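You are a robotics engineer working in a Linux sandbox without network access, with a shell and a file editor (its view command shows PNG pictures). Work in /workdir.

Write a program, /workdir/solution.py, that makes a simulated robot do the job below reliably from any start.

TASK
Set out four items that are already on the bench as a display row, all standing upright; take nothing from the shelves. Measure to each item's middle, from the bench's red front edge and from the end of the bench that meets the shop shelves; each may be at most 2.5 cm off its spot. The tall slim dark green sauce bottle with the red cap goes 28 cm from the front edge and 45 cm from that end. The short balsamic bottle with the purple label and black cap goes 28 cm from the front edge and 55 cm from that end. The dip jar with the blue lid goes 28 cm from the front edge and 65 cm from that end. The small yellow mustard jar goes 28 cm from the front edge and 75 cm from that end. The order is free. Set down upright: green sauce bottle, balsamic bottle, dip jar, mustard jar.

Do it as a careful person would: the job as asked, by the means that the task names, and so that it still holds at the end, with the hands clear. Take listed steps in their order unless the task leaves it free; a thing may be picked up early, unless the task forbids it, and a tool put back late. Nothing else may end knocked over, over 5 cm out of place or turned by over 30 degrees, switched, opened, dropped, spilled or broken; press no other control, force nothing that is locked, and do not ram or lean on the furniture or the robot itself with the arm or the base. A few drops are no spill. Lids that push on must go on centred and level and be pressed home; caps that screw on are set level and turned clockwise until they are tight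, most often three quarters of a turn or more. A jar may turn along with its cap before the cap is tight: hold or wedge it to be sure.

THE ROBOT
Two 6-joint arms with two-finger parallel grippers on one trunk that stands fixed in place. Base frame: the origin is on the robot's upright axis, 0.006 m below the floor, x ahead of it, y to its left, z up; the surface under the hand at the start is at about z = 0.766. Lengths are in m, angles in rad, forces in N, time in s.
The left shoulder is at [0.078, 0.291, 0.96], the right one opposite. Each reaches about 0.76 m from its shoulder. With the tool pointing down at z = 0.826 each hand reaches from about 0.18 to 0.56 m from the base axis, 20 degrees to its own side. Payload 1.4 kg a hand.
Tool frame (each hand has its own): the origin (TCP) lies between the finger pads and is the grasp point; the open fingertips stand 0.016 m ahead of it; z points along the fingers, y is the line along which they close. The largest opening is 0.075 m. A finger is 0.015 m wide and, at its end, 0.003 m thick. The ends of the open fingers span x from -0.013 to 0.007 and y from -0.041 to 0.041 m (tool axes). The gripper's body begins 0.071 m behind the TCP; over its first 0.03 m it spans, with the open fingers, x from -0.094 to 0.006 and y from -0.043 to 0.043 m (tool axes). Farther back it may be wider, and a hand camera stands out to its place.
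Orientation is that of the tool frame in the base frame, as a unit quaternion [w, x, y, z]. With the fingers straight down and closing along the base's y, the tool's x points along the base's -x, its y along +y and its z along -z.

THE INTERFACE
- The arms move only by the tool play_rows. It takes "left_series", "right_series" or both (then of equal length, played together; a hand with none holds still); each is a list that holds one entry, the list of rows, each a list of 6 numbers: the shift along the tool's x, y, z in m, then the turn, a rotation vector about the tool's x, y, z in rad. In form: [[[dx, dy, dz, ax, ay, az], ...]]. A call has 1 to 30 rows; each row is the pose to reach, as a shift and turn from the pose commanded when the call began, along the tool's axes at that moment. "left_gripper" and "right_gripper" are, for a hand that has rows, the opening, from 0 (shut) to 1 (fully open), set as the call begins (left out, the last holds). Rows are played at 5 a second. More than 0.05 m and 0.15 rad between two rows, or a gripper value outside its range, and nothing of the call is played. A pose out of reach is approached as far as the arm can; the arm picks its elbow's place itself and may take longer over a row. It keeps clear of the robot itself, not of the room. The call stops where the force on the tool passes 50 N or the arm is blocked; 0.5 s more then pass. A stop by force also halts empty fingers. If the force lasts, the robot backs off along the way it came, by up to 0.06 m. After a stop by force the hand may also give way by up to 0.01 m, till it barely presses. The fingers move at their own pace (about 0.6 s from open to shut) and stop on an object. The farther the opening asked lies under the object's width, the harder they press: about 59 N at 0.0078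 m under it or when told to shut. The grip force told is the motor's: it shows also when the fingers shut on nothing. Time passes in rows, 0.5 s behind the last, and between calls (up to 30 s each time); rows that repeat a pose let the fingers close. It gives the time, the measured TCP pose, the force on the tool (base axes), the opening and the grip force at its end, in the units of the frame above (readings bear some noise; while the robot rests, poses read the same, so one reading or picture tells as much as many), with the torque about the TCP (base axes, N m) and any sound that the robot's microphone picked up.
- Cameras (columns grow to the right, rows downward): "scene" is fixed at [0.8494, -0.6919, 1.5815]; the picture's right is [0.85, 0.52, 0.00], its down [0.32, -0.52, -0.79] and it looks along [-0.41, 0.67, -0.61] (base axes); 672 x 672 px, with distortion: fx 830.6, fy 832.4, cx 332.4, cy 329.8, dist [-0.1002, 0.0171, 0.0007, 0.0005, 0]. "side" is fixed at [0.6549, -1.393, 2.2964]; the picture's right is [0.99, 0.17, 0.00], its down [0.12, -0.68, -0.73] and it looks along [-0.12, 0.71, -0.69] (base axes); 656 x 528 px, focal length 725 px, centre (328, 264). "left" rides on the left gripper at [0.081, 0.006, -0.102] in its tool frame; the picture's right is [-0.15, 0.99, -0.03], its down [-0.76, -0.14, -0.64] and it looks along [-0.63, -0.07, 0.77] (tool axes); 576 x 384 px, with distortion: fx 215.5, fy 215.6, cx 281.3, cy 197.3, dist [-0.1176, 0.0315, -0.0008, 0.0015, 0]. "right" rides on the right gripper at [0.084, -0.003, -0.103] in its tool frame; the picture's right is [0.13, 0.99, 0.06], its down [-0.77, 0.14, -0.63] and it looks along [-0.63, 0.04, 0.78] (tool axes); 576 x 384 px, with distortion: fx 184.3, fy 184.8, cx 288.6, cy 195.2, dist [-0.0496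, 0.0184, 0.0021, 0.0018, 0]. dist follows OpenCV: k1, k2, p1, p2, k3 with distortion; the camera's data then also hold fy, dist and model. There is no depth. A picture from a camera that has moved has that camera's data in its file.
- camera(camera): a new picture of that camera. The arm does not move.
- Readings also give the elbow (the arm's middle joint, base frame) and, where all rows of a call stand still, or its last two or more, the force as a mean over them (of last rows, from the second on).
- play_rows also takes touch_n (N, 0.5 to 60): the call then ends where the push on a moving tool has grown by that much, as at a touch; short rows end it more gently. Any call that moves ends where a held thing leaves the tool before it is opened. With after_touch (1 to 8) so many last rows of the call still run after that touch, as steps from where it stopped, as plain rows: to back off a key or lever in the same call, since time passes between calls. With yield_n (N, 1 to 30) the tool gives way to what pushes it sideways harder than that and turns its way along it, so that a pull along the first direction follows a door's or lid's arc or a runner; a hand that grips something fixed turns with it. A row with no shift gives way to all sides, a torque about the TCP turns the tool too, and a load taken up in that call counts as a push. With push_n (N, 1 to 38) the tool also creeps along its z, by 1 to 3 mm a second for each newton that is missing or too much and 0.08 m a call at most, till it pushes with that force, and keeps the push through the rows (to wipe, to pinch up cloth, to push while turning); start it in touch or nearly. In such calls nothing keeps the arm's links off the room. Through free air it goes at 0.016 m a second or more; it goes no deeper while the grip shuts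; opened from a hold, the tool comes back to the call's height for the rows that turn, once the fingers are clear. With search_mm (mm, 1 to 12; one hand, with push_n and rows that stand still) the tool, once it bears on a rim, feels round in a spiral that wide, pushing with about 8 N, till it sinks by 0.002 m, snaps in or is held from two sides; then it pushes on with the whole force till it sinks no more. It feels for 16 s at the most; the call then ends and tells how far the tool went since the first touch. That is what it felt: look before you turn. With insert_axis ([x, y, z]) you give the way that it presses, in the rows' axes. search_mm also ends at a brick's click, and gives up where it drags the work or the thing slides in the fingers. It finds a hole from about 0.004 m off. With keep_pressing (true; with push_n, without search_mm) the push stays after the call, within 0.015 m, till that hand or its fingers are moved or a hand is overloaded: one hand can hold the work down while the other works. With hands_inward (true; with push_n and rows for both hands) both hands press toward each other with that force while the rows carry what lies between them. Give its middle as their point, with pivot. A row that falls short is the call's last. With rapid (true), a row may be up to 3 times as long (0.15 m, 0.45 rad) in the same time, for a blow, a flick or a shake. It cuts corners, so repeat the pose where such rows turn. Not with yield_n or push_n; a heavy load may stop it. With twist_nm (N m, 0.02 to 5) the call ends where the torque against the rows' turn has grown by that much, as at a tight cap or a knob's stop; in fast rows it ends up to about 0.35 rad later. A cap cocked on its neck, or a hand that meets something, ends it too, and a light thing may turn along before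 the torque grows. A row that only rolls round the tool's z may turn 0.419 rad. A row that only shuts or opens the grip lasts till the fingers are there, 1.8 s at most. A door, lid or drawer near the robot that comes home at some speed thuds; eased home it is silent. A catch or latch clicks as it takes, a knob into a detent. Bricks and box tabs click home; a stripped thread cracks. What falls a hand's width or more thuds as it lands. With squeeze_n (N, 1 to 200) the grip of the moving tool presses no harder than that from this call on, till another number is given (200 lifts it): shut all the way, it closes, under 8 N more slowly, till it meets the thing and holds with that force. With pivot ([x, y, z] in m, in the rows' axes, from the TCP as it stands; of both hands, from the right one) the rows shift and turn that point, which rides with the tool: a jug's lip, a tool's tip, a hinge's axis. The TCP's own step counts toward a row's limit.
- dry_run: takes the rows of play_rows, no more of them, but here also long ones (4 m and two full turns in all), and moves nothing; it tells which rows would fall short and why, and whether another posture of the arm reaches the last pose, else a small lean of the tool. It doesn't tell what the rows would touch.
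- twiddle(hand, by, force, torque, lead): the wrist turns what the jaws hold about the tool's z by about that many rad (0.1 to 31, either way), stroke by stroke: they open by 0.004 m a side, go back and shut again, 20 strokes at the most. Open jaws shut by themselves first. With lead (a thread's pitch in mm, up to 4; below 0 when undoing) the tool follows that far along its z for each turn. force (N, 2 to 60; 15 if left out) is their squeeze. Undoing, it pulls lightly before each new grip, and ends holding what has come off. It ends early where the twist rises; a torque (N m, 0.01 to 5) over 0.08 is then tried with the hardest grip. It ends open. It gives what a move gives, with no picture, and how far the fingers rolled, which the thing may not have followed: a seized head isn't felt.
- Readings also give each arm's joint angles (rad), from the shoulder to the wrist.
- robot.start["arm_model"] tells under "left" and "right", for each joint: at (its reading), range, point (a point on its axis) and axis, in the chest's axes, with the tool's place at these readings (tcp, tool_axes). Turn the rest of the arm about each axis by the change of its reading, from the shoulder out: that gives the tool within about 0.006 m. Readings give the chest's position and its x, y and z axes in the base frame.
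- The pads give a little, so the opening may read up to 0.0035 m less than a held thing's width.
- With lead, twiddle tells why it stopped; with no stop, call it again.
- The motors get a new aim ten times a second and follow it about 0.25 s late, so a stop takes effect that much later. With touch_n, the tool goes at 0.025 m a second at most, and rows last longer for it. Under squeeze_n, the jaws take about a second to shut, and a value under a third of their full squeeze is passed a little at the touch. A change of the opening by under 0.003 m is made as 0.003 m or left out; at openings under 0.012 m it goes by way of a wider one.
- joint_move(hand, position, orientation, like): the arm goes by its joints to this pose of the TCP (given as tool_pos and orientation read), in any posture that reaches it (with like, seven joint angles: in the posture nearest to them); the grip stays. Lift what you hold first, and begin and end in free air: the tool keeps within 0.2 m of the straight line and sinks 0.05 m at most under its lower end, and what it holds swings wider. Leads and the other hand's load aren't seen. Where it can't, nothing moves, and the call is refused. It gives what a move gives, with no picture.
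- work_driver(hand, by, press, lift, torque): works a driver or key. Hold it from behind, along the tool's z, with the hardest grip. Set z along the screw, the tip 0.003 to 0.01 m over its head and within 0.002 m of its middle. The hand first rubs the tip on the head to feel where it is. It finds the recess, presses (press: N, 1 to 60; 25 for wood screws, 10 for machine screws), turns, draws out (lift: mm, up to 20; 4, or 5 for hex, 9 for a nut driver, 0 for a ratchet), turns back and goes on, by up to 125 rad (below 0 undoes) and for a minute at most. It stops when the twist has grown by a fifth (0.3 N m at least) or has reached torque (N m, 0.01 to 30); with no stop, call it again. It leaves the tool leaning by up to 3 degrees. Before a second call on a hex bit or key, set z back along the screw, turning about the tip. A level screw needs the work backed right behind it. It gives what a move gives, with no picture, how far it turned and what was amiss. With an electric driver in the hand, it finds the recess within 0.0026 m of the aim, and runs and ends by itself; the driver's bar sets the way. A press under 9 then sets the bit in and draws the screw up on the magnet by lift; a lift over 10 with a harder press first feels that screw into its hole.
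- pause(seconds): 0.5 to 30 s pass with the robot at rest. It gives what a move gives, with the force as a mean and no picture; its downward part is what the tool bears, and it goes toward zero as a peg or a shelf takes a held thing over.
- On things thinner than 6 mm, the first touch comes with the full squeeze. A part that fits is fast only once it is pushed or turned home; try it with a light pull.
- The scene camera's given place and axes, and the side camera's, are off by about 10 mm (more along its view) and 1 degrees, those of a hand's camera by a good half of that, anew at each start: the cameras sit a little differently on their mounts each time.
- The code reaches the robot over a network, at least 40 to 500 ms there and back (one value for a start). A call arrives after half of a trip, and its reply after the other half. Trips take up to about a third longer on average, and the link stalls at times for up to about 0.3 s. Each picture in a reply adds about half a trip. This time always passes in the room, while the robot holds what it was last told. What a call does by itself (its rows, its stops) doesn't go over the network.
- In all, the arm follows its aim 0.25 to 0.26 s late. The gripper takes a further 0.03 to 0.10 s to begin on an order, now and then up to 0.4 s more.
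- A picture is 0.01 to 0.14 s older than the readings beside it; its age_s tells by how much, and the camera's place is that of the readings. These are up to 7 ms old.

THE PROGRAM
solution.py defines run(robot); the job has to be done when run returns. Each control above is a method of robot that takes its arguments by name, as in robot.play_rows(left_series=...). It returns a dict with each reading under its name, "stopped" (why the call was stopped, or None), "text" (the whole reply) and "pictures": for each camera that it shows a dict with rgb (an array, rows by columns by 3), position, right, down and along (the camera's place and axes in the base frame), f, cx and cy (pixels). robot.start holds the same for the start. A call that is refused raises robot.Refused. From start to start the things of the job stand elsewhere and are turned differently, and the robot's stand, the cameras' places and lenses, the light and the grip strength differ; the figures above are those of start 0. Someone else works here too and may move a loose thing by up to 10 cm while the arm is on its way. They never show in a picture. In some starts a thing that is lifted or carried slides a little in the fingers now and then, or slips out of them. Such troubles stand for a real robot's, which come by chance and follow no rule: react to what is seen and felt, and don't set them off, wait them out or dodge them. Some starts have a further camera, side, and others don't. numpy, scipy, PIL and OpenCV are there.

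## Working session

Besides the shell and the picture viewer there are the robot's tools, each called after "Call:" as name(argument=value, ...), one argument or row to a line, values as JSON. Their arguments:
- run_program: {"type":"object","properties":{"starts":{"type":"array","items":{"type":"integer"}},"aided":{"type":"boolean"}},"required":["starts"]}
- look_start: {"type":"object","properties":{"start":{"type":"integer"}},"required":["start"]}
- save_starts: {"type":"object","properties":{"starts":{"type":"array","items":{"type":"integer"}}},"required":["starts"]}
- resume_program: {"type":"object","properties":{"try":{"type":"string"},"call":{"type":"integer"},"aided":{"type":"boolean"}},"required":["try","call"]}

Start 0 reads:
t: 0.0
left_tool_pos: [0.2959, 0.153, 0.9742]
left_orientation: [-0.002, -0.001, 1.0, -0.003]
left_force: [-0.7, 1.0, 0.6]
left_moment: [-0.01, 0.0, -0.02]
left_gripper_width: 0.075
left_finger_force: 0.1
left_joint angles: [0.478, 0.166, 0.0, 1.669, 1.307, 1.562, 0.48]
left_elbow: [0.1168, 0.2711, 1.2199]
right_tool_pos: [0.3137, -0.1105, 0.974]
right_orientation: [-0.001, -0.001, 1.0, 0.004]
right_force: [0.1, -0.4, -0.5]
right_moment: [0.01, 0.02, -0.01]
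right_gripper_width: 0.075
right_finger_force: 0.0
right_joint angles: [0.564, 0.309, 0.0, 1.492, 1.339, 1.562, 0.562]
right_elbow: [0.1448, -0.2471, 1.2119]
chest position: [-0.0, -0.0, 0.9599]
chest axes: [[1.0, 0.0, 0.0], [0.0, 1.0, 0.0], [0.0, 0.0, 1.0]]
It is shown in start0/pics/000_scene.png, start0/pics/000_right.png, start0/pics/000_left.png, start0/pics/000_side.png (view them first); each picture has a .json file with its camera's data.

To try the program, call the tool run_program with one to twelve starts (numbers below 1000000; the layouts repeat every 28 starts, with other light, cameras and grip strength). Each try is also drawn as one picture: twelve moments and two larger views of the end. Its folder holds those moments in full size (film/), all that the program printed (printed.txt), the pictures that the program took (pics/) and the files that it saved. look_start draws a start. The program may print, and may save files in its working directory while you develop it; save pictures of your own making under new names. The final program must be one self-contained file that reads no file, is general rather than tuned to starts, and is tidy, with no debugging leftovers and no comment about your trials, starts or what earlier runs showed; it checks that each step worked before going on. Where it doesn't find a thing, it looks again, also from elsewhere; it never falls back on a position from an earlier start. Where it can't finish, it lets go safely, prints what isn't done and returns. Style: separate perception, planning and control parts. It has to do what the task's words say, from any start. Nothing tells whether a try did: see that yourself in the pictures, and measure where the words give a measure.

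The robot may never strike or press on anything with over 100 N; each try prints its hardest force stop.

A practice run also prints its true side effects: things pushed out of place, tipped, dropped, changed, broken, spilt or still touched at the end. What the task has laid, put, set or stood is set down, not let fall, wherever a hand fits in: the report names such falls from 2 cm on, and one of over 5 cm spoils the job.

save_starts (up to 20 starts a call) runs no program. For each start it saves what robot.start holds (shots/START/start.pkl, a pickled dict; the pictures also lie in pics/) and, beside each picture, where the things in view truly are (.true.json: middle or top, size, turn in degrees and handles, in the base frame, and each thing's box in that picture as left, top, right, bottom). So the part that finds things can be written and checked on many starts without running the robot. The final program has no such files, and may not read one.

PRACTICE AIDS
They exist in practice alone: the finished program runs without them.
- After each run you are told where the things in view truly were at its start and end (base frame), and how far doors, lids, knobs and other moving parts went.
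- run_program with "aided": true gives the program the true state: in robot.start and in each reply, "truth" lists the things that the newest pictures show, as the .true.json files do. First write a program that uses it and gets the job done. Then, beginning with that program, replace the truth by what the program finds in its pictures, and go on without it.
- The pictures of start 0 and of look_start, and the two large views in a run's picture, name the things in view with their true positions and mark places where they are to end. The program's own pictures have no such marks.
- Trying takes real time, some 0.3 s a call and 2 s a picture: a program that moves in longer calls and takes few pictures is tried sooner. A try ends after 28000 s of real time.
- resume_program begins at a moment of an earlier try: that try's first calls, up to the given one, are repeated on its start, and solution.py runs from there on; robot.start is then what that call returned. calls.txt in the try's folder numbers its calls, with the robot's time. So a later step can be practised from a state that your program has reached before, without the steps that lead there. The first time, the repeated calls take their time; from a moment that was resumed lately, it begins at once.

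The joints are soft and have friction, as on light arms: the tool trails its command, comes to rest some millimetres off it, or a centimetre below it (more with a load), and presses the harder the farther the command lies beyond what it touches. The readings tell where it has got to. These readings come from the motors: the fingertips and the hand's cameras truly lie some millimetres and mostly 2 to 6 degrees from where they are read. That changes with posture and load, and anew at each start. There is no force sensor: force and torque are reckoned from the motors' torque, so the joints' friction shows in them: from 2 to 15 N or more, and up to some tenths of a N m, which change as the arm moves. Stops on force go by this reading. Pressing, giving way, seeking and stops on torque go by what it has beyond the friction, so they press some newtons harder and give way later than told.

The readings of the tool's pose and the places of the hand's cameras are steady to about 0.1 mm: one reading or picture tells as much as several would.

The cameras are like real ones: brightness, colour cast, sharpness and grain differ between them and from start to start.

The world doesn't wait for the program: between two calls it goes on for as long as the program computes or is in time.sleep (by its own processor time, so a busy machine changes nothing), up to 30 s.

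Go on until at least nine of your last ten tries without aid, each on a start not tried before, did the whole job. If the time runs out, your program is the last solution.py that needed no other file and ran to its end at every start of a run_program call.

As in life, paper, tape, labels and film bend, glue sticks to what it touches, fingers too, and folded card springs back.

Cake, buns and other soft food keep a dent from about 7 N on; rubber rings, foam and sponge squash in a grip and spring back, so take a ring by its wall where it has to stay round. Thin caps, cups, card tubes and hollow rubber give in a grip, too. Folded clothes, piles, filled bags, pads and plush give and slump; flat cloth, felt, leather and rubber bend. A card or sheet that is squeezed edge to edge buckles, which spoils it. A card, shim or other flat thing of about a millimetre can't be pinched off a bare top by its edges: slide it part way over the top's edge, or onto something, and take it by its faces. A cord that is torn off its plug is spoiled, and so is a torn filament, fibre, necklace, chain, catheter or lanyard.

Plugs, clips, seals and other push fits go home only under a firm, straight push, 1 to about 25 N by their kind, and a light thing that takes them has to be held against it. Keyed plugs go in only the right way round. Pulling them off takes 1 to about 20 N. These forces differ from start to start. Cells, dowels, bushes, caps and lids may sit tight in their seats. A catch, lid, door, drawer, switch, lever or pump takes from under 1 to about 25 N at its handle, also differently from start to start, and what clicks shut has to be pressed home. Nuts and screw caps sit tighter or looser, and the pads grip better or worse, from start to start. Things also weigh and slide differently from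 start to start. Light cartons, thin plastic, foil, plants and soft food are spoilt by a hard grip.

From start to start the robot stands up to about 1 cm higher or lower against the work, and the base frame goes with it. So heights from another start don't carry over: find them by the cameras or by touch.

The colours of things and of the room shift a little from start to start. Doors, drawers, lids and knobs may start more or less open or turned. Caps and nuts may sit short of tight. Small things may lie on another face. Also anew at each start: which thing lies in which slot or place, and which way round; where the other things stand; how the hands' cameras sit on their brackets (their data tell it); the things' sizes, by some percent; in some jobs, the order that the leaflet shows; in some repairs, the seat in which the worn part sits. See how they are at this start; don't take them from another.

```bash
cd /workdir; ls -laR . | head -50; for f in start0/pics/*.json; do echo $f; cat $f; echo; done; nproc; free -g; python3 -c "import cv2, scipy, numpy; print(cv2.__version__, scipy.__version__, numpy.__version__)"; pip list 2>/dev/null
```

```text
.:
total 16
drwxr-xr-x  4 agent agent 4096 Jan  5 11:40 .
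drwxr-xr-x 22 root  root  4096 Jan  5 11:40 ..
drwxr-xr-x  2 agent agent 4096 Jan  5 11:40 pics
drwxr-xr-x  3 agent agent 4096 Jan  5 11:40 start0

./pics:
total 8
drwxr-xr-x 2 agent agent 4096 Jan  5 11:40 .
drwxr-xr-x 4 agent agent 4096 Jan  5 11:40 ..

./start0:
total 12
drwxr-xr-x 3 agent agent 4096 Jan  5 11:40 .
drwxr-xr-x 4 agent agent 4096 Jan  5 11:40 ..
drwxr-xr-x 2 agent agent 4096 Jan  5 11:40 pics

./start0/pics:
total 1804
drwxr-xr-x 2 agent agent   4096 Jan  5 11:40 .
drwxr-xr-x 3 agent agent   4096 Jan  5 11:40 ..
-rw-r--r-- 1 agent agent    277 Jan  1  1970 000_left.json
-rw-r--r-- 1 agent agent 346180 Jan  1  1970 000_left.png
-rw-r--r-- 1 agent agent    277 Jan  1  1970 000_right.json
-rw-r--r-- 1 agent agent 315491 Jan  1  1970 000_right.png
-rw-r--r-- 1 agent agent    274 Jan  1  1970 000_scene.json
-rw-r--r-- 1 agent agent 625621 Jan  1  1970 000_scene.png
-rw-r--r-- 1 agent agent    196 Jan  1  1970 000_side.json
-rw-r--r-- 1 agent agent 524741 Jan  1  1970 000_side.png
start0/pics/000_left.json
{"position": [0.2147, 0.1601, 1.0754], "right": [0.1502, 0.9884, 0.0227], "down": [0.7602, -0.1301, 0.6365], "along": [0.632, -0.0784, -0.7709], "f": 215.5, "cx": 281.3, "cy": 197.3, "fy": 215.6, "dist": [-0.1176, 0.0315, -0.0008, 0.0015, 0], "model": "radial", "age_s": 0.047}
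start0/pics/000_right.json
{"position": [0.2293, -0.1137, 1.077], "right": [-0.1344, 0.9897, -0.0504], "down": [0.7681, 0.1362, 0.6257], "along": [0.6261, 0.0453, -0.7784], "f": 184.3, "cx": 288.6, "cy": 195.2, "fy": 184.8, "dist": [-0.0496, 0.0184, 0.0021, 0.0018, 0], "model": "radial", "age_s": 0.046}
start0/pics/000_scene.json
{"position": [0.8494, -0.6919, 1.5815], "right": [0.8519, 0.5238, 0.0], "down": [0.3221, -0.5238, -0.7886], "along": [-0.413, 0.6718, -0.6149], "f": 830.6, "cx": 332.4, "cy": 329.8, "fy": 832.4, "dist": [-0.1002, 0.0171, 0.0007, 0.0005, 0], "model": "radial", "age_s": 0.02}
start0/pics/000_side.json
{"position": [0.6549, -1.393, 2.2964], "right": [0.9851, 0.1722, 0.0], "down": [0.1185, -0.6779, -0.7256], "along": [-0.125, 0.7147, -0.6882], "f": 725.3, "cx": 328.0, "cy": 264.0, "age_s": 0.036}
2
               total        used        free      shared  buff/cache   available
Mem:               3           0           3           0           0           3
Swap:              0           0           0
4.12.0 1.16.1 2.3.5
```

View /workdir/start0/pics/000_scene.png

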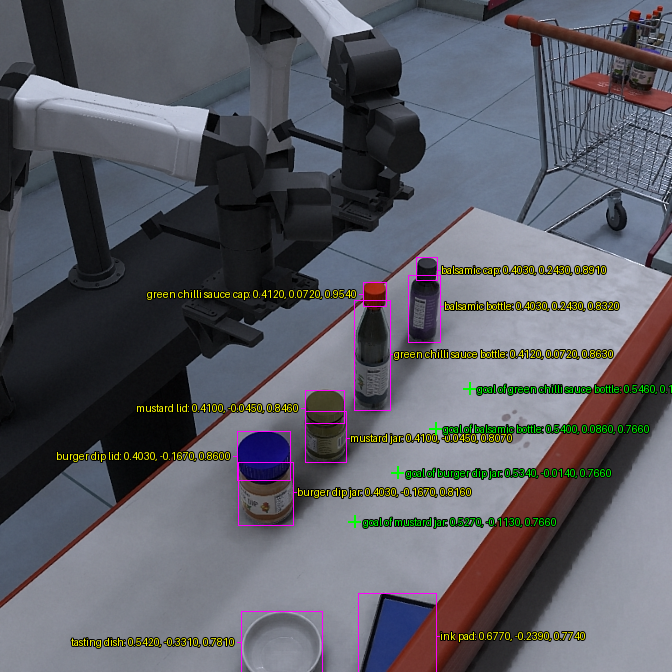

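View /workdir/start0/pics/000_right.png

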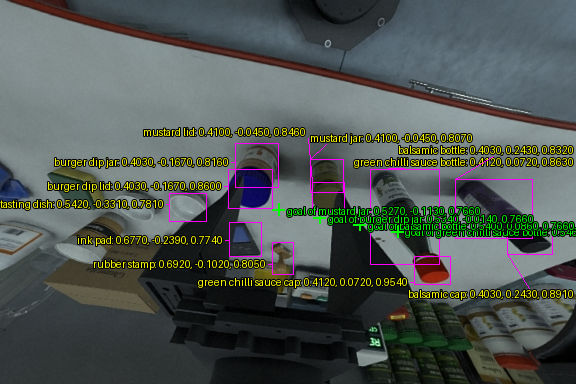

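View /workdir/start0/pics/000_left.png

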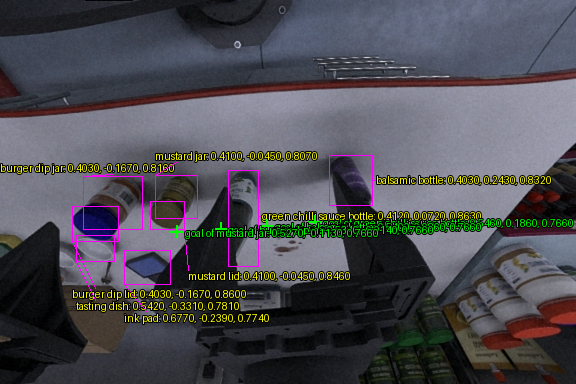

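View /workdir/start0/pics/000_side.png

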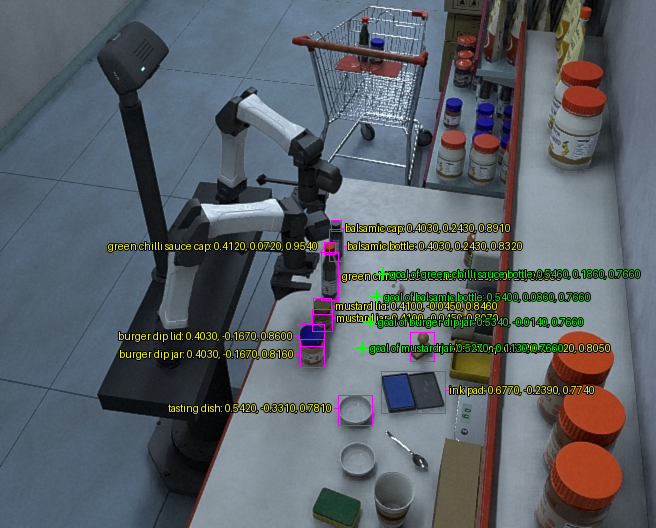

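Call:
save_starts(
  starts=[0,1,2,3,4,5,6,7,8,9,10,11,12,13,14,15,16,17,18,19],
)

```text
shots/0: start.pkl, pics/000_scene.true.json, pics/000_right.true.json, pics/000_left.true.json, pics/000_side.true.json
shots/1: start.pkl, pics/000_scene.true.json, pics/000_right.true.json, pics/000_left.true.json, pics/000_side.true.json
shots/2: start.pkl, pics/000_scene.true.json, pics/000_right.true.json, pics/000_left.true.json, pics/000_side.true.json
shots/3: start.pkl, pics/000_scene.true.json, pics/000_right.true.json, pics/000_left.true.json, pics/000_side.true.json
shots/4: start.pkl, pics/000_scene.true.json, pics/000_right.true.json, pics/000_left.true.json, pics/000_side.true.json
shots/5: start.pkl, pics/000_scene.true.json, pics/000_right.true.json, pics/000_left.true.json, pics/000_side.true.json
shots/6: start.pkl, pics/000_scene.true.json, pics/000_right.true.json, pics/000_left.true.json, pics/000_side.true.json
shots/7: start.pkl, pics/000_scene.true.json, pics/000_right.true.json, pics/000_left.true.json, pics/000_side.true.json
shots/8: start.pkl, pics/000_scene.true.json, pics/000_right.true.json, pics/000_left.true.json, pics/000_side.true.json
shots/9: start.pkl, pics/000_scene.true.json, pics/000_right.true.json, pics/000_left.true.json, pics/000_side.true.json
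shots/10: start.pkl, pics/000_scene.true.json, pics/000_right.true.json, pics/000_left.true.json, pics/000_side.true.json
shots/11: start.pkl, pics/000_scene.true.json, pics/000_right.true.json, pics/000_left.true.json, pics/000_side.true.json
shots/12: start.pkl, pics/000_scene.true.json, pics/000_right.true.json, pics/000_left.true.json, pics/000_side.true.json
shots/13: start.pkl, pics/000_scene.true.json, pics/000_right.true.json, pics/000_left.true.json, pics/000_side.true.json
shots/14: start.pkl, pics/000_scene.true.json, pics/000_right.true.json, pics/000_left.true.json, pics/000_side.true.json
shots/15: start.pkl, pics/000_scene.true.json, pics/000_right.true.json, pics/000_left.true.json, pics/000_side.true.json
shots/16: start.pkl, pics/000_scene.true.json, pics/000_right.true.json, pics/000_left.true.json, pics/000_side.true.json
shots/17: start.pkl, pics/000_scene.true.json, pics/000_right.true.json, pics/000_left.true.json, pics/000_side.true.json
shots/18: start.pkl, pics/000_scene.true.json, pics/000_right.true.json, pics/000_left.true.json, pics/000_side.true.json
shots/19: start.pkl, pics/000_scene.true.json, pics/000_right.true.json, pics/000_left.true.json, pics/000_side.true.json
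```

```bash
cd /workdir; ls shots shots/0 shots/0/pics; cat shots/0/pics/*scene.true.json; python3 -c "
import pickle
d=pickle.load(open('shots/0/start.pkl','rb'))
for k,v in d.items():
    if k=='pictures':
        for c,p in v.items(): print(c,{a:(b if a!='rgb' else b.shape) for a,b in p.items()})
    else: print(k,v)
"
```

```text
shots:
0
1
10
11
12
13
14
15
16
17
18
19
2
3
4
5
6
7
8
9

shots/0:
pics
start.pkl

shots/0/pics:
000_left.json
000_left.png
000_left.true.json
000_right.json
000_right.png
000_right.true.json
000_scene.json
000_scene.png
000_scene.true.json
000_side.json
000_side.png
000_side.true.json
{"time_s": 0.0, "things": [{"name": "green chilli sauce bottle", "centre": [0.412, 0.072, 0.863], "size": [0.047, 0.047, 0.194], "yaw": -72.0, "tilt": 0, "foot_top_z": [0.766, 0.96], "box": [354, 300, 390, 410]}, {"name": "stocking bench", "top": [0.769, -0.176, 0.766], "size": [1.56, 0.51], "yaw": -94.0}, {"name": "balsamic bottle", "centre": [0.403, 0.243, 0.832], "size": [0.044, 0.044, 0.133], "yaw": -102.0, "tilt": 0, "foot_top_z": [0.766, 0.899], "box": [408, 275, 440, 342]}, {"name": "burger dip jar", "centre": [0.403, -0.167, 0.816], "size": [0.064, 0.064, 0.1], "yaw": -30.0, "tilt": 0, "foot_top_z": [0.766, 0.866], "box": [238, 462, 293, 525]}, {"name": "mustard jar", "centre": [0.41, -0.045, 0.807], "size": [0.054, 0.054, 0.083], "yaw": -123.0, "tilt": 0, "foot_top_z": [0.766, 0.849], "box": [305, 411, 346, 462]}, {"name": "green chilli sauce cap", "centre": [0.412, 0.072, 0.954], "size": [0.029, 0.029, 0.019], "yaw": -72.0, "tilt": 0, "foot_top_z": [0.944, 0.963], "box": [363, 282, 386, 306]}, {"name": "burger dip lid", "centre": [0.403, -0.167, 0.86], "size": [0.062, 0.062, 0.018], "yaw": -30.0, "tilt": 0, "foot_top_z": [0.851, 0.869], "box": [237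, 431, 290, 480]}, {"name": "balsamic cap", "centre": [0.403, 0.243, 0.891], "size": [0.029, 0.029, 0.022], "yaw": -102.0, "tilt": 0, "foot_top_z": [0.88, 0.902], "box": [416, 257, 437, 280]}, {"name": "mustard lid", "centre": [0.41, -0.045, 0.846], "size": [0.05, 0.05, 0.013], "yaw": -123.0, "tilt": 0, "foot_top_z": [0.839, 0.852], "box": [305, 390, 344, 423]}, {"name": "tasting dish", "centre": [0.542, -0.331, 0.781], "size": [0.085, 0.083, 0.03], "yaw": -125.0, "tilt": 0, "foot_top_z": [0.766, 0.796], "box": [241, 611, 322, 678]}, {"name": "rubber stamp", "centre": [0.692, -0.102, 0.805], "size": [0.062, 0.032, 0.078], "yaw": -133.0, "tilt": 0, "foot_top_z": [0.766, 0.844], "handles": [[0.692, -0.102, 0.826]]}, {"name": "ink pad", "centre": [0.677, -0.239, 0.774], "size": [0.11, 0.144, 0.016], "yaw": -72.0, "tilt": 0, "foot_top_z": [0.766, 0.782], "box": [358, 593, 436, 678]}]}stopped None
text t: 0.0
left_tool_pos: [0.2959, 0.153, 0.9742]
left_orientation: [-0.002, -0.001, 1.0, -0.003]
left_force: [-0.7, 1.0, 0.6]
left_moment: [-0.01, 0.0, -0.02]
left_gripper_width: 0.075
left_finger_force: 0.1
left_joint angles: [0.478, 0.166, 0.0, 1.669, 1.307, 1.562, 0.48]
left_elbow: [0.1168, 0.2711, 1.2199]
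right_tool_pos: [0.3137, -0.1105, 0.974]
right_orientation: [-0.001, -0.001, 1.0, 0.004]
right_force: [0.1, -0.4, -0.5]
right_moment: [0.01, 0.02, -0.01]
right_gripper_width: 0.075
right_finger_force: 0.0
right_joint angles: [0.564, 0.309, 0.0, 1.492, 1.339, 1.562, 0.562]
right_elbow: [0.1448, -0.2471, 1.2119]
chest position: [-0.0, -0.0, 0.9599]
chest axes: [[1.0, 0.0, 0.0], [0.0, 1.0, 0.0], [0.0, 0.0, 1.0]]
t 0.0
left_tool_pos [0.2959, 0.153, 0.9742]
left_orientation [-0.002, -0.001, 1.0, -0.003]
left_force [-0.7, 1.0, 0.6]
left_moment [-0.01, 0.0, -0.02]
left_gripper_width 0.075
left_finger_force 0.1
left_joint angles [0.478, 0.166, 0.0, 1.669, 1.307, 1.562, 0.48]
left_elbow [0.1168, 0.2711, 1.2199]
right_tool_pos [0.3137, -0.1105, 0.974]
right_orientation [-0.001, -0.001, 1.0, 0.004]
right_force [0.1, -0.4, -0.5]
right_moment [0.01, 0.02, -0.01]
right_gripper_width 0.075
right_finger_force 0.0
right_joint angles [0.564, 0.309, 0.0, 1.492, 1.339, 1.562, 0.562]
right_elbow [0.1448, -0.2471, 1.2119]
chest position [-0.0, -0.0, 0.9599]
chest axes [[1.0, 0.0, 0.0], [0.0, 1.0, 0.0], [0.0, 0.0, 1.0]]
scene {'position': array([ 0.8494, -0.6919,  1.5815]), 'right': array([0.8519, 0.5238, 0.    ]), 'down': array([ 0.3221, -0.5238, -0.7886]), 'along': array([-0.413 ,  0.6718, -0.6149]), 'f': 830.6, 'cx': 332.4, 'cy': 329.8, 'fy': 832.4, 'dist': array([-0.1002,  0.0171,  0.0007,  0.0005,  0.    ]), 'model': 'radial', 'age_s': 0.02, 'rgb': (672, 672, 3)}
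right {'position': array([ 0.2293, -0.1137,  1.077 ]), 'right': array([-0.1344,  0.9897, -0.0504]), 'down': array([0.7681, 0.1362, 0.6257]), 'along': array([ 0.6261,  0.0453, -0.7784]), 'f': 184.3, 'cx': 288.6, 'cy': 195.2, 'fy': 184.8, 'dist': array([-0.0496,  0.0184,  0.0021,  0.0018,  0.    ]), 'model': 'radial', 'age_s': 0.046, 'rgb': (384, 576, 3)}
left {'position': array([0.2147, 0.1601, 1.0754]), 'right': array([0.1502, 0.9884, 0.0227]), 'down': array([ 0.7602, -0.1301,  0.6365]), 'along': array([ 0.632 , -0.0784, -0.7709]), 'f': 215.5, 'cx': 281.3, 'cy': 197.3, 'fy': 215.6, 'dist': array([-0.1176,  0.0315, -0.0008,  0.0015,  0.    ]), 'model': 'radial', 'age_s': 0.047, 'rgb': (384, 576, 3)}
side {'position': array([ 0.6549, -1.393 ,  2.2964]), 'right': array([0.9851, 0.1722, 0.    ]), 'down': array([ 0.1185, -0.6779, -0.7256]), 'along': array([-0.125 ,  0.7147, -0.6882]), 'f': 725.3, 'cx': 328.0, 'cy': 264.0, 'age_s': 0.036, 'rgb': (528, 656, 3)}
arm_model {'left': {'at': [0.47874, 0.16668, 0.0, 1.66871, 1.30638, 1.56224, 0.47962], 'range': [[-2.58309, 3.01942], [-1.53589, 2.05949], [0.0, 0.0], [0.03491, 3.05433], [-1.53589, 1.53589], [0.03491, 3.10669], [-2.05949, 2.05949]], 'point': [[0.06, 0.3, -0.0409], [0.0777, 0.2908, 0.0], [0.0777, 0.2908, 0.0], [0.1166, 0.2706, 0.2603], [0.3404, 0.1544, 0.2542], [0.3755, 0.1363, 0.1802], [0.3403, 0.1542, 0.1449]], 'axis': [[0.0, 0.0, -1.0], [0.4607, 0.8876, 0.0], [0.0, 0.0, 0.0], [0.4607, 0.8876, 0.0], [0.4607, 0.8876, 0.0], [0.8876, -0.4607, -0.0002], [0.0041, 0.0075, 1.0]], 'slides': [False, False, False, False, False, False, False], 'tcp': [0.2958, 0.1532, 0.0141], 'tool_axes': [[-1.0, -0.0009, 0.0041], [-0.001, 1.0, -0.0075], [-0.0041, -0.0075, -1.0]]}, 'right': {'at': [0.56322, 0.30805, 0.0, 1.49243, 1.33832, 1.56259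, 0.56147], 'range': [[-2.58309, 3.01942], [-1.53589, 2.05949], [0.0, 0.0], [0.03491, 3.05433], [-1.53589, 1.53589], [0.03491, 3.10669], [-2.05949, 2.05949]], 'point': [[0.06, -0.3, -0.0409], [0.0769, -0.2893, 0.0], [0.0769, -0.2893, 0.0], [0.1446, -0.2466, 0.2516], [0.3579, -0.1119, 0.2542], [0.3915, -0.0907, 0.1803], [0.358, -0.1115, 0.1449]], 'axis': [[0.0, 0.0, 1.0], [-0.5338, 0.8456, 0.0], [0.0, 0.0, 0.0], [-0.5338, 0.8456, 0.0], [-0.5338, 0.8456, 0.0], [-0.8456, -0.5338, -0.0026], [-0.0021, 0.0083, -1.0]], 'slides': [False, False, False, False, False, False, False], 'tcp': [0.3137, -0.1105, 0.014], 'tool_axes': [[-1.0, -0.0016, 0.0021], [-0.0016, 1.0, 0.0083], [-0.0021, 0.0083, -1.0]]}}
```

Call:
save_starts(
  starts=[20,21,22,23,24,25,26,27,28,29,30,31],
)

```text
shots/20: start.pkl, pics/000_scene.true.json, pics/000_right.true.json, pics/000_left.true.json, pics/000_side.true.json
shots/21: start.pkl, pics/000_scene.true.json, pics/000_right.true.json, pics/000_left.true.json, pics/000_side.true.json
shots/22: start.pkl, pics/000_scene.true.json, pics/000_right.true.json, pics/000_left.true.json, pics/000_side.true.json
shots/23: start.pkl, pics/000_scene.true.json, pics/000_right.true.json, pics/000_left.true.json, pics/000_side.true.json
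shots/24: start.pkl, pics/000_scene.true.json, pics/000_right.true.json, pics/000_left.true.json, pics/000_side.true.json
shots/25: start.pkl, pics/000_scene.true.json, pics/000_right.true.json, pics/000_left.true.json, pics/000_side.true.json
shots/26: start.pkl, pics/000_scene.true.json, pics/000_right.true.json, pics/000_left.true.json, pics/000_side.true.json
shots/27: start.pkl, pics/000_scene.true.json, pics/000_right.true.json, pics/000_left.true.json, pics/000_side.true.json
shots/28: start.pkl, pics/000_scene.true.json, pics/000_right.true.json, pics/000_left.true.json, pics/000_side.true.json
shots/29: start.pkl, pics/000_scene.true.json, pics/000_right.true.json, pics/000_left.true.json, pics/000_side.true.json
shots/30: start.pkl, pics/000_scene.true.json, pics/000_right.true.json, pics/000_left.true.json, pics/000_side.true.json
shots/31: start.pkl, pics/000_scene.true.json, pics/000_right.true.json, pics/000_left.true.json, pics/000_side.true.json
```

```bash
cd /workdir; cat > util.py <<'E'
import pickle, json, glob, numpy as np, cv2
def load(s):
    return pickle.load(open(f'/workdir/shots/{s}/start.pkl','rb'))
def truth(s):
    T={}
    for f in glob.glob(f'/workdir/shots/{s}/pics/*.true.json'):
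        for t in json.load(open(f))['things']:
            T[t['name']]=t
    return T
def montage(ims,cols,name,scale=1.0):
    h=max(i.shape[0] for i in ims); w=max(i.shape[1] for i in ims)
    rows=(len(ims)+cols-1)//cols
    M=np.zeros((rows*h,cols*w,3),np.uint8)
    for k,i in enumerate(ims):
        r,c=divmod(k,cols); M[r*h:r*h+i.shape[0],c*w:c*w+i.shape[1]]=i
    if scale!=1: M=cv2.resize(M,None,fx=scale,fy=scale,interpolation=cv2.INTER_AREA)
    cv2.imwrite(name,M[...,::-1])
E
python3 -c "
from util import *
np.set_printoptions(precision=3,suppress=True,linewidth=200)
for s in range(20):
    d=load(s);T=truth(s)
    print(s,list(d['pictures']),d['left_tool_pos'],d['right_tool_pos'],d['chest position'])
    p=d['pictures']['scene'];print('   scene',p['position'],p['along'],p['f'],p['rgb'].shape, [ (c,d['pictures'][c]['rgb'].shape,d['pictures'][c]['f']) for c in ('left','right')])
    b=T['stocking bench'];print('   bench',b)
    for n in ['green chilli sauce bottle','balsamic bottle','burger dip jar','mustard jar']:
        print('   ',n,T[n]['centre'],T[n]['size'],T[n]['tilt'])
    print('   ',[ (n,T[n].get('centre')) for n in T if not any(k in n for k in ['green chilli','balsamic','burger','mustard','bench'])])
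"
```

```text
0 ['scene', 'right', 'left', 'side'] [0.2959, 0.153, 0.9742] [0.3137, -0.1105, 0.974] [-0.0, -0.0, 0.9599]
   scene [ 0.849 -0.692  1.581] [-0.413  0.672 -0.615] 830.6 (672, 672, 3) [('left', (384, 576, 3), 215.5), ('right', (384, 576, 3), 184.3)]
   bench {'name': 'stocking bench', 'top': [0.769, -0.176, 0.766], 'size': [1.56, 0.51], 'yaw': -94.0}
    green chilli sauce bottle [0.412, 0.072, 0.863] [0.047, 0.047, 0.194] 0
    balsamic bottle [0.403, 0.243, 0.832] [0.044, 0.044, 0.133] 0
    burger dip jar [0.403, -0.167, 0.816] [0.064, 0.064, 0.1] 0
    mustard jar [0.41, -0.045, 0.807] [0.054, 0.054, 0.083] 0
    [('tasting dish', [0.542, -0.331, 0.781]), ('rubber stamp', [0.692, -0.102, 0.805]), ('ink pad', [0.677, -0.239, 0.774])]
1 ['scene', 'right', 'left', 'side'] [0.3113, 0.1176, 0.9697] [0.2977, -0.1493, 0.9688] [0.0, -0.0, 0.9601]
   scene [ 0.876 -0.66   1.629] [-0.431  0.622 -0.654] 830.6 (672, 672, 3) [('left', (384, 576, 3), 198.9), ('right', (384, 576, 3), 209.4)]
   bench {'name': 'stocking bench', 'top': [0.758, -0.178, 0.761], 'size': [1.56, 0.51], 'yaw': -91.0}
    green chilli sauce bottle [0.364, 0.128, 0.858] [0.047, 0.047, 0.194] 0
    balsamic bottle [0.384, 0.198, 0.827] [0.044, 0.044, 0.133] 0
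    burger dip jar [0.372, -0.194, 0.811] [0.064, 0.064, 0.1] 0
    mustard jar [0.409, -0.087, 0.802] [0.054, 0.054, 0.083] 0
    [('tasting dish', [0.491, -0.376, 0.776]), ('rubber stamp', [0.659, -0.128, 0.8]), ('ink pad', [0.668, -0.254, 0.769])]
2 ['scene', 'right', 'left', 'side'] [0.2937, 0.1571, 0.9752] [0.3064, -0.1245, 0.975] [-0.0001, -0.0002, 0.9598]
   scene [0.769 0.425 1.383] [-0.55  -0.525 -0.649] 855.7 (672, 672, 3) [('left', (384, 576, 3), 194.9), ('right', (384, 576, 3), 191.6)]Traceback (most recent call last):
  File "<string>", line 8, in <module>
    b=T['stocking bench'];print('   bench',b)
      ~^^^^^^^^^^^^^^^^^^
KeyError: 'stocking bench'
```

```bash
cd /workdir; python3 -c "
from util import *
np.set_printoptions(precision=3,suppress=True,linewidth=200)
for s in range(32):
    d=load(s);T=truth(s)
    p=d['pictures']['scene']
    b=T.get('stocking bench',{})
    print(s,len(d['pictures']),'scene',p['position'],p['along'],p['f'],p['rgb'].shape[:2],'side',d['pictures']['side']['position'],'bench',b.get('top'),b.get('yaw'))
    print('    ',[(T[n]['centre'][:2],T[n]['size'][1:],T[n]['tilt']) if n in T else None for n in ['green chilli sauce bottle','balsamic bottle','burger dip jar','mustard jar']])
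    print('    ',[ (n,T[n].get('centre')[:2]) for n in T if not any(k in n for k in ['green chilli','balsamic','burger','mustard','bench'])])
"
```

```text
0 4 scene [ 0.849 -0.692  1.581] [-0.413  0.672 -0.615] 830.6 (672, 672) side [ 0.655 -1.393  2.296] bench [0.769, -0.176, 0.766] -94.0
     [([0.412, 0.072], [0.047, 0.194], 0), ([0.403, 0.243], [0.044, 0.133], 0), ([0.403, -0.167], [0.064, 0.1], 0), ([0.41, -0.045], [0.054, 0.083], 0)]
     [('tasting dish', [0.542, -0.331]), ('rubber stamp', [0.692, -0.102]), ('ink pad', [0.677, -0.239])]
1 4 scene [ 0.876 -0.66   1.629] [-0.431  0.622 -0.654] 830.6 (672, 672) side [0.643 0.642 1.776] bench [0.758, -0.178, 0.761] -91.0
     [([0.364, 0.128], [0.047, 0.194], 0), ([0.384, 0.198], [0.044, 0.133], 0), ([0.372, -0.194], [0.064, 0.1], 0), ([0.409, -0.087], [0.054, 0.083], 0)]
     [('tasting dish', [0.491, -0.376]), ('rubber stamp', [0.659, -0.128]), ('ink pad', [0.668, -0.254])]
2 4 scene [0.769 0.425 1.383] [-0.55  -0.525 -0.649] 855.7 (672, 672) side [ 0.732 -0.426  1.383] bench None None
     [([0.409, 0.105], [0.047, 0.194], 0), ([0.377, 0.212], [0.044, 0.133], 0), ([0.336, -0.169], [0.064, 0.1], 0), ([0.334, -0.047], [0.054, 0.083], 0)]
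     [('rubber stamp', [0.614, -0.141]), ('tasting dish', [0.481, -0.371]), ('ink pad', [0.623, -0.273])]
3 4 scene [0.683 0.912 1.724] [-0.299 -0.688 -0.662] 838.9 (672, 672) side [ 0.71  -0.344  1.491] bench [0.723, -0.194, 0.752] -94.0
     [([0.349, 0.141], [0.047, 0.194], 0), ([0.37, 0.271], [0.044, 0.133], 0), ([0.38, -0.189], [0.064, 0.1], 0), ([0.385, -0.079], [0.054, 0.083], 0)]
     [('tasting dish', [0.477, -0.478]), ('rubber stamp', [0.625, -0.085]), ('ink pad', [0.606, -0.269])]
4 4 scene [ 0.694 -0.879  1.545] [-0.269  0.79  -0.551] 830.6 (672, 672) side [0.863 0.473 1.819] bench [0.811, -0.135, 0.759] -88.0
     [([0.406, 0.038], [0.047, 0.194], 0), ([0.415, 0.171], [0.044, 0.133], 0), ([0.486, -0.163], [0.064, 0.1], 0), ([0.476, -0.071], [0.054, 0.083], 0)]
     []
5 4 scene [0.718 0.451 1.624] [-0.347 -0.456 -0.819] 838.9 (672, 672) side [0.123 0.78  1.907] bench [0.807, -0.136, 0.767] -89.0
     [([0.405, 0.11], [0.047, 0.194], 0), ([0.398, 0.189], [0.044, 0.133], 0), ([0.459, -0.18], [0.064, 0.1], 0), ([0.464, -0.038], [0.054, 0.083], 0)]
     [('tasting dish', [0.578, -0.301]), ('ink pad', [0.707, -0.213])]
6 4 scene [0.72  0.295 1.518] [-0.456 -0.338 -0.823] 838.9 (672, 672) side [ 0.558 -0.424  1.519] bench [0.736, -0.143, 0.764] -91.0
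     [([0.312, 0.052], [0.047, 0.194], 0), ([0.316, 0.205], [0.044, 0.133], 0), ([0.354, -0.166], [0.064, 0.1], 0), ([0.373, -0.009], [0.054, 0.083], 0)]
     [('tasting dish', [0.51, -0.35]), ('ink pad', [0.61, -0.251]), ('rubber stamp', [0.659, -0.073])]
7 4 scene [ 0.604 -0.573  1.307] [-0.322  0.775 -0.544] 818.1 (672, 672) side [0.505 0.619 1.306] bench [0.742, -0.191, 0.76] -92.0
     [([0.362, 0.048], [0.047, 0.194], 0), ([0.41, 0.213], [0.044, 0.133], 0), ([0.386, -0.2], [0.064, 0.1], 0), ([0.398, -0.089], [0.054, 0.083], 0)]
     [('rubber stamp', [0.652, -0.1]), ('tasting dish', [0.504, -0.385]), ('ink pad', [0.639, -0.286])]
8 4 scene [ 0.756 -0.414  1.317] [-0.501  0.665 -0.553] 791.9 (672, 672) side [0.784 0.448 1.405] bench None None
     [([0.403, 0.148], [0.047, 0.194], 0), ([0.439, 0.262], [0.044, 0.133], 0), ([0.427, -0.113], [0.064, 0.1], 0), ([0.421, 0.013], [0.054, 0.083], 0)]
     [('tasting dish', [0.519, -0.312]), ('top drawer', [0.596, 0.384])]
9 4 scene [ 0.762 -0.381  1.492] [-0.452  0.503 -0.737] 789.8 (672, 672) side [ 0.87  -0.987  2.016] bench [0.772, -0.251, 0.766] -96.0
     [([0.369, 0.028], [0.047, 0.194], 0), ([0.4, 0.147], [0.044, 0.133], 0), ([0.38, -0.244], [0.064, 0.1], 0), ([0.374, -0.119], [0.054, 0.083], 0)]
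     [('rubber stamp', [0.633, -0.203]), ('tasting dish', [0.546, -0.42])]
10 4 scene [ 0.663 -0.718  1.671] [-0.278  0.671 -0.688] 822.3 (672, 672) side [0.809 0.143 1.586] bench [0.721, -0.165, 0.766] -92.0
     [([0.32, 0.106], [0.047, 0.194], 0), ([0.339, 0.208], [0.044, 0.133], 0), ([0.347, -0.181], [0.064, 0.1], 0), ([0.358, -0.047], [0.054, 0.083], 0)]
     [('tasting dish', [0.462, -0.351])]
11 4 scene [ 0.54  -0.54   1.364] [-0.228  0.762 -0.606] 805.1 (672, 672) side [ 0.754 -1.118  1.791] bench [0.754, -0.123, 0.751] -89.0
     [([0.396, 0.157], [0.047, 0.194], 0), ([0.354, 0.229], [0.044, 0.133], 0), ([0.378, -0.159], [0.064, 0.1], 0), ([0.335, -0.013], [0.054, 0.083], 0)]
     [('tasting dish', [0.535, -0.32]), ('ink pad', [0.642, -0.207]), ('rubber stamp', [0.685, -0.026])]
12 4 scene [ 0.675 -0.227  1.574] [-0.376  0.412 -0.83 ] 812.7 (672, 672) side [ 0.818 -0.792  2.12 ] bench [0.751, -0.062, 0.769] -86.0
     [([0.329, 0.121], [0.047, 0.194], 0), ([0.301, 0.236], [0.044, 0.133], 0), ([0.378, -0.134], [0.064, 0.1], 0), ([0.331, 0.029], [0.054, 0.083], 0)]
     [('tasting dish', [0.518, -0.275]), ('top drawer', [0.533, 0.42]), ('rubber stamp', [0.653, -0.021]), ('power switch', [0.719, 0.172]), ('ink pad', [0.663, -0.186])]
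13 4 scene [ 0.759 -0.39   1.428] [-0.427  0.606 -0.671] 872.9 (672, 672) side [0.434 0.888 1.649] bench [0.821, -0.081, 0.768] -85.0
     [([0.433, 0.139], [0.047, 0.194], 0), ([0.4, 0.221], [0.044, 0.133], 0), ([0.446, -0.122], [0.064, 0.1], 0), ([0.471, 0.009], [0.054, 0.083], 0)]
     [('tasting dish', [0.587, -0.297])]
14 4 scene [ 0.823 -0.764  2.063] [-0.297  0.571 -0.766] 855.7 (672, 672) side [ 0.805 -0.024  1.508] bench [0.762, -0.014, 0.765] -83.0
     [([0.382, 0.202], [0.047, 0.194], 0), ([0.353, 0.341], [0.044, 0.133], 0), ([0.454, -0.093], [0.064, 0.1], 0), ([0.405, 0.047], [0.054, 0.083], 0)]
     [('tasting dish', [0.571, -0.208]), ('top drawer', [0.518, 0.455]), ('rubber stamp', [0.684, -0.005])]
15 4 scene [ 0.735 -0.463  1.337] [-0.417  0.705 -0.574] 847.7 (672, 672) side [ 1.055 -0.906  1.863] bench None None
     [([0.412, 0.154], [0.047, 0.194], 0), ([0.406, 0.25], [0.044, 0.133], 0), ([0.448, -0.12], [0.064, 0.1], 0), ([0.439, -0.007], [0.054, 0.083], 0)]
     [('top drawer', [0.578, 0.41])]
16 4 scene [ 0.862 -0.733  1.474] [-0.439  0.731 -0.522] 838.9 (672, 672) side [ 0.762 -0.019  1.555] bench [0.803, -0.089, 0.758] -86.0
     [([0.386, 0.064], [0.047, 0.194], 0), ([0.36, 0.301], [0.044, 0.133], 0), ([0.444, -0.137], [0.064, 0.1], 0), ([0.423, 0.007], [0.054, 0.083], 0)]
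     [('tasting dish', [0.584, -0.259]), ('top drawer', [0.581, 0.391])]
17 4 scene [ 0.733 -0.189  1.516] [-0.515  0.316 -0.797] 801.6 (672, 672) side [0.783 0.491 1.783] bench [0.729, -0.17, 0.759] -89.0
     [([0.347, 0.01], [0.047, 0.194], 0), ([0.353, 0.168], [0.044, 0.133], 0), ([0.364, -0.183], [0.064, 0.1], 0), ([0.379, -0.087], [0.054, 0.083], 0)]
     [('rubber stamp', [0.634, -0.124]), ('ink pad', [0.615, -0.254]), ('tasting dish', [0.474, -0.386]), ('power switch', [0.708, 0.064]), ('yellow sale label', [0.748, 0.291]), ('salsa lid', [0.748, 0.291]), ('print key', [0.743, 0.045])]
18 4 scene [ 0.626 -0.518  1.462] [-0.257  0.651 -0.714] 774.7 (672, 672) side [ 0.905 -1.006  1.958] bench [0.785, -0.167, 0.764] -91.0
     [([0.39, 0.084], [0.047, 0.194], 0), ([0.389, 0.172], [0.044, 0.133], 0), ([0.465, -0.203], [0.064, 0.1], 0), ([0.452, -0.044], [0.054, 0.083], 0)]
     [('rubber stamp', [0.666, -0.075]), ('tasting dish', [0.528, -0.361]), ('ink pad', [0.707, -0.249])]
19 4 scene [ 0.592 -0.604  1.329] [-0.271  0.809 -0.521] 830.6 (672, 672) side [0.761 0.468 1.393] bench [0.755, -0.152, 0.765] -94.0
     [([0.377, 0.112], [0.047, 0.194], 0), ([0.417, 0.168], [0.044, 0.133], 0), ([0.381, -0.165], [0.064, 0.1], 0), ([0.354, -0.049], [0.054, 0.083], 0)]
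     [('tasting dish', [0.526, -0.322]), ('rubber stamp', [0.64, -0.098]), ('ink pad', [0.671, -0.254])]
20 4 scene [ 0.752 -0.638  1.748] [-0.356  0.577 -0.735] 838.9 (672, 672) side [0.892 0.448 1.747] bench [0.705, -0.235, 0.77] -97.0
     [([0.331, 0.037], [0.047, 0.194], 0), ([0.37, 0.149], [0.044, 0.133], 0), ([0.313, -0.205], [0.064, 0.1], 0), ([0.337, -0.089], [0.054, 0.083], 0)]
     [('tasting dish', [0.461, -0.366]), ('rubber stamp', [0.61, -0.153]), ('ink pad', [0.609, -0.329]), ('power switch', [0.716, 0.0])]
21 4 scene [0.73  0.385 1.428] [-0.49  -0.502 -0.713] 797.8 (672, 672) side [ 0.619 -0.812  1.649] bench [0.737, -0.195, 0.763] -93.0
     [([0.369, 0.033], [0.047, 0.194], 0), ([0.35, 0.163], [0.044, 0.133], 0), ([0.386, -0.189], [0.064, 0.1], 0), ([0.347, -0.102], [0.054, 0.083], 0)]
     [('tasting dish', [0.457, -0.493]), ('rubber stamp', [0.67, -0.113]), ('ink pad', [0.639, -0.301])]
22 4 scene [ 0.63  -0.953  1.501] [-0.248  0.826 -0.506] 864.3 (672, 672) side [0.576 0.555 1.351] bench [0.738, -0.183, 0.756] -92.0
     [([0.352, 0.068], [0.047, 0.194], 0), ([0.38, 0.142], [0.044, 0.133], 0), ([0.34, -0.222], [0.064, 0.1], 0), ([0.379, -0.071], [0.054, 0.083], 0)]
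     [('ink pad', [0.62, -0.285]), ('tasting dish', [0.498, -0.482]), ('rubber stamp', [0.679, -0.093])]
23 4 scene [0.763 0.612 1.442] [-0.425 -0.645 -0.635] 864.3 (672, 672) side [ 0.766 -0.65   1.661] bench [0.766, -0.162, 0.75] -96.0
     [([0.415, 0.099], [0.047, 0.194], 0), ([0.426, 0.186], [0.044, 0.133], 0), ([0.388, -0.141], [0.064, 0.1], 0), ([0.423, -0.024], [0.054, 0.083], 0)]
     [('tasting dish', [0.528, -0.305]), ('rubber stamp', [0.635, -0.123])]
24 4 scene [ 0.856 -0.726  1.475] [-0.472  0.72  -0.509] 830.6 (672, 672) side [ 0.772 -0.029  1.512] bench [0.757, -0.101, 0.766] -84.0
     [([0.331, 0.079], [0.047, 0.194], 0), ([0.333, 0.259], [0.044, 0.133], 0), ([0.384, -0.143], [0.064, 0.1], 0), ([0.365, -0.04], [0.054, 0.083], 0)]
     [('tasting dish', [0.536, -0.289]), ('top drawer', [0.524, 0.374])]
25 4 scene [ 0.526 -0.65   1.815] [-0.121  0.579 -0.806] 838.9 (672, 672) side [ 0.805 -0.06   1.539] bench [0.776, -0.186, 0.756] -94.0
     [([0.415, 0.086], [0.047, 0.194], 0), ([0.455, 0.184], [0.044, 0.133], 0), ([0.42, -0.181], [0.064, 0.1], 0), ([0.412, -0.058], [0.054, 0.083], 0)]
     [('tasting dish', [0.511, -0.387]), ('ink pad', [0.658, -0.277])]
26 4 scene [ 0.766 -0.814  1.519] [-0.268  0.797 -0.542] 822.3 (672, 672) side [0.569 0.642 1.361] bench [0.811, -0.115, 0.765] -89.0
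     [([0.396, 0.087], [0.047, 0.194], 0), ([0.41, 0.263], [0.044, 0.133], 0), ([0.468, -0.157], [0.064, 0.1], 0), ([0.442, -0.015], [0.054, 0.083], 0)]
     [('tasting dish', [0.568, -0.298]), ('ink pad', [0.696, -0.217])]
27 4 scene [ 0.83  -0.435  1.781] [-0.419  0.44  -0.794] 847.3 (672, 672) side [0.793 0.533 1.781] bench [0.734, -0.195, 0.753] -96.0
     [([0.398, 0.133], [0.047, 0.194], 0), ([0.395, 0.23], [0.044, 0.133], 0), ([0.404, -0.179], [0.064, 0.1], 0), ([0.388, -0.053], [0.054, 0.083], 0)]
     [('tasting dish', [0.448, -0.368]), ('rubber stamp', [0.625, -0.136]), ('ink pad', [0.63, -0.305])]
28 4 scene [ 0.721 -0.385  1.426] [-0.415  0.58  -0.701] 835.6 (672, 672) side [0.789 0.423 1.388] bench [0.769, -0.176, 0.766] -94.0
     [([0.412, 0.072], [0.047, 0.194], 0), ([0.403, 0.243], [0.044, 0.133], 0), ([0.403, -0.167], [0.064, 0.1], 0), ([0.41, -0.045], [0.054, 0.083], 0)]
     [('tasting dish', [0.541, -0.331]), ('ink pad', [0.677, -0.239]), ('rubber stamp', [0.692, -0.102])]
29 4 scene [ 0.561 -0.441  1.507] [-0.226  0.588 -0.776] 748.7 (672, 672) side [ 0.849 -0.954  1.98 ] bench [0.758, -0.178, 0.761] -91.0
     [([0.364, 0.128], [0.047, 0.194], 0), ([0.384, 0.198], [0.044, 0.133], 0), ([0.372, -0.194], [0.064, 0.1], 0), ([0.409, -0.087], [0.054, 0.083], 0)]
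     [('tasting dish', [0.491, -0.376]), ('rubber stamp', [0.659, -0.128]), ('ink pad', [0.668, -0.254])]
30 4 scene [ 0.818 -0.559  1.736] [-0.408  0.549 -0.729] 838.9 (672, 672) side [0.717 0.353 1.486] bench None None
     [([0.409, 0.105], [0.047, 0.194], 0), ([0.377, 0.212], [0.044, 0.133], 0), ([0.336, -0.169], [0.064, 0.1], 0), ([0.334, -0.047], [0.054, 0.083], 0)]
     [('rubber stamp', [0.614, -0.14]), ('tasting dish', [0.481, -0.371]), ('ink pad', [0.623, -0.273])]
31 4 scene [ 0.583 -0.561  1.3  ] [-0.316  0.773 -0.551] 794.5 (672, 672) side [0.737 0.534 1.3  ] bench None None
     [([0.349, 0.141], [0.047, 0.194], 0), ([0.37, 0.271], [0.044, 0.133], 0), ([0.38, -0.189], [0.064, 0.1], 0), ([0.385, -0.079], [0.054, 0.083], 0)]
     [('rubber stamp', [0.625, -0.085]), ('tasting dish', [0.465, -0.364]), ('ink pad', [0.606, -0.269])]
```

```bash
cd /workdir; python3 -c "
from util import *
def lab(im,s):
    im=im.copy(); cv2.putText(im,str(s),(10,40),0,1.4,(255,255,0),3); return im
for k in range(2):
    montage([lab(load(s)['pictures']['scene']['rgb'],s) for s in range(16*k,16*k+16)],4,f'pics/scene{k}.png',0.65)
montage([lab(load(s)['pictures']['side']['rgb'],s) for s in range(16)],4,f'pics/side0.png',0.65)
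montage([lab(load(s)['pictures']['left']['rgb'],s) for s in range(12)],3,f'pics/left0.png',1)
"
```

```text
(no output)
```

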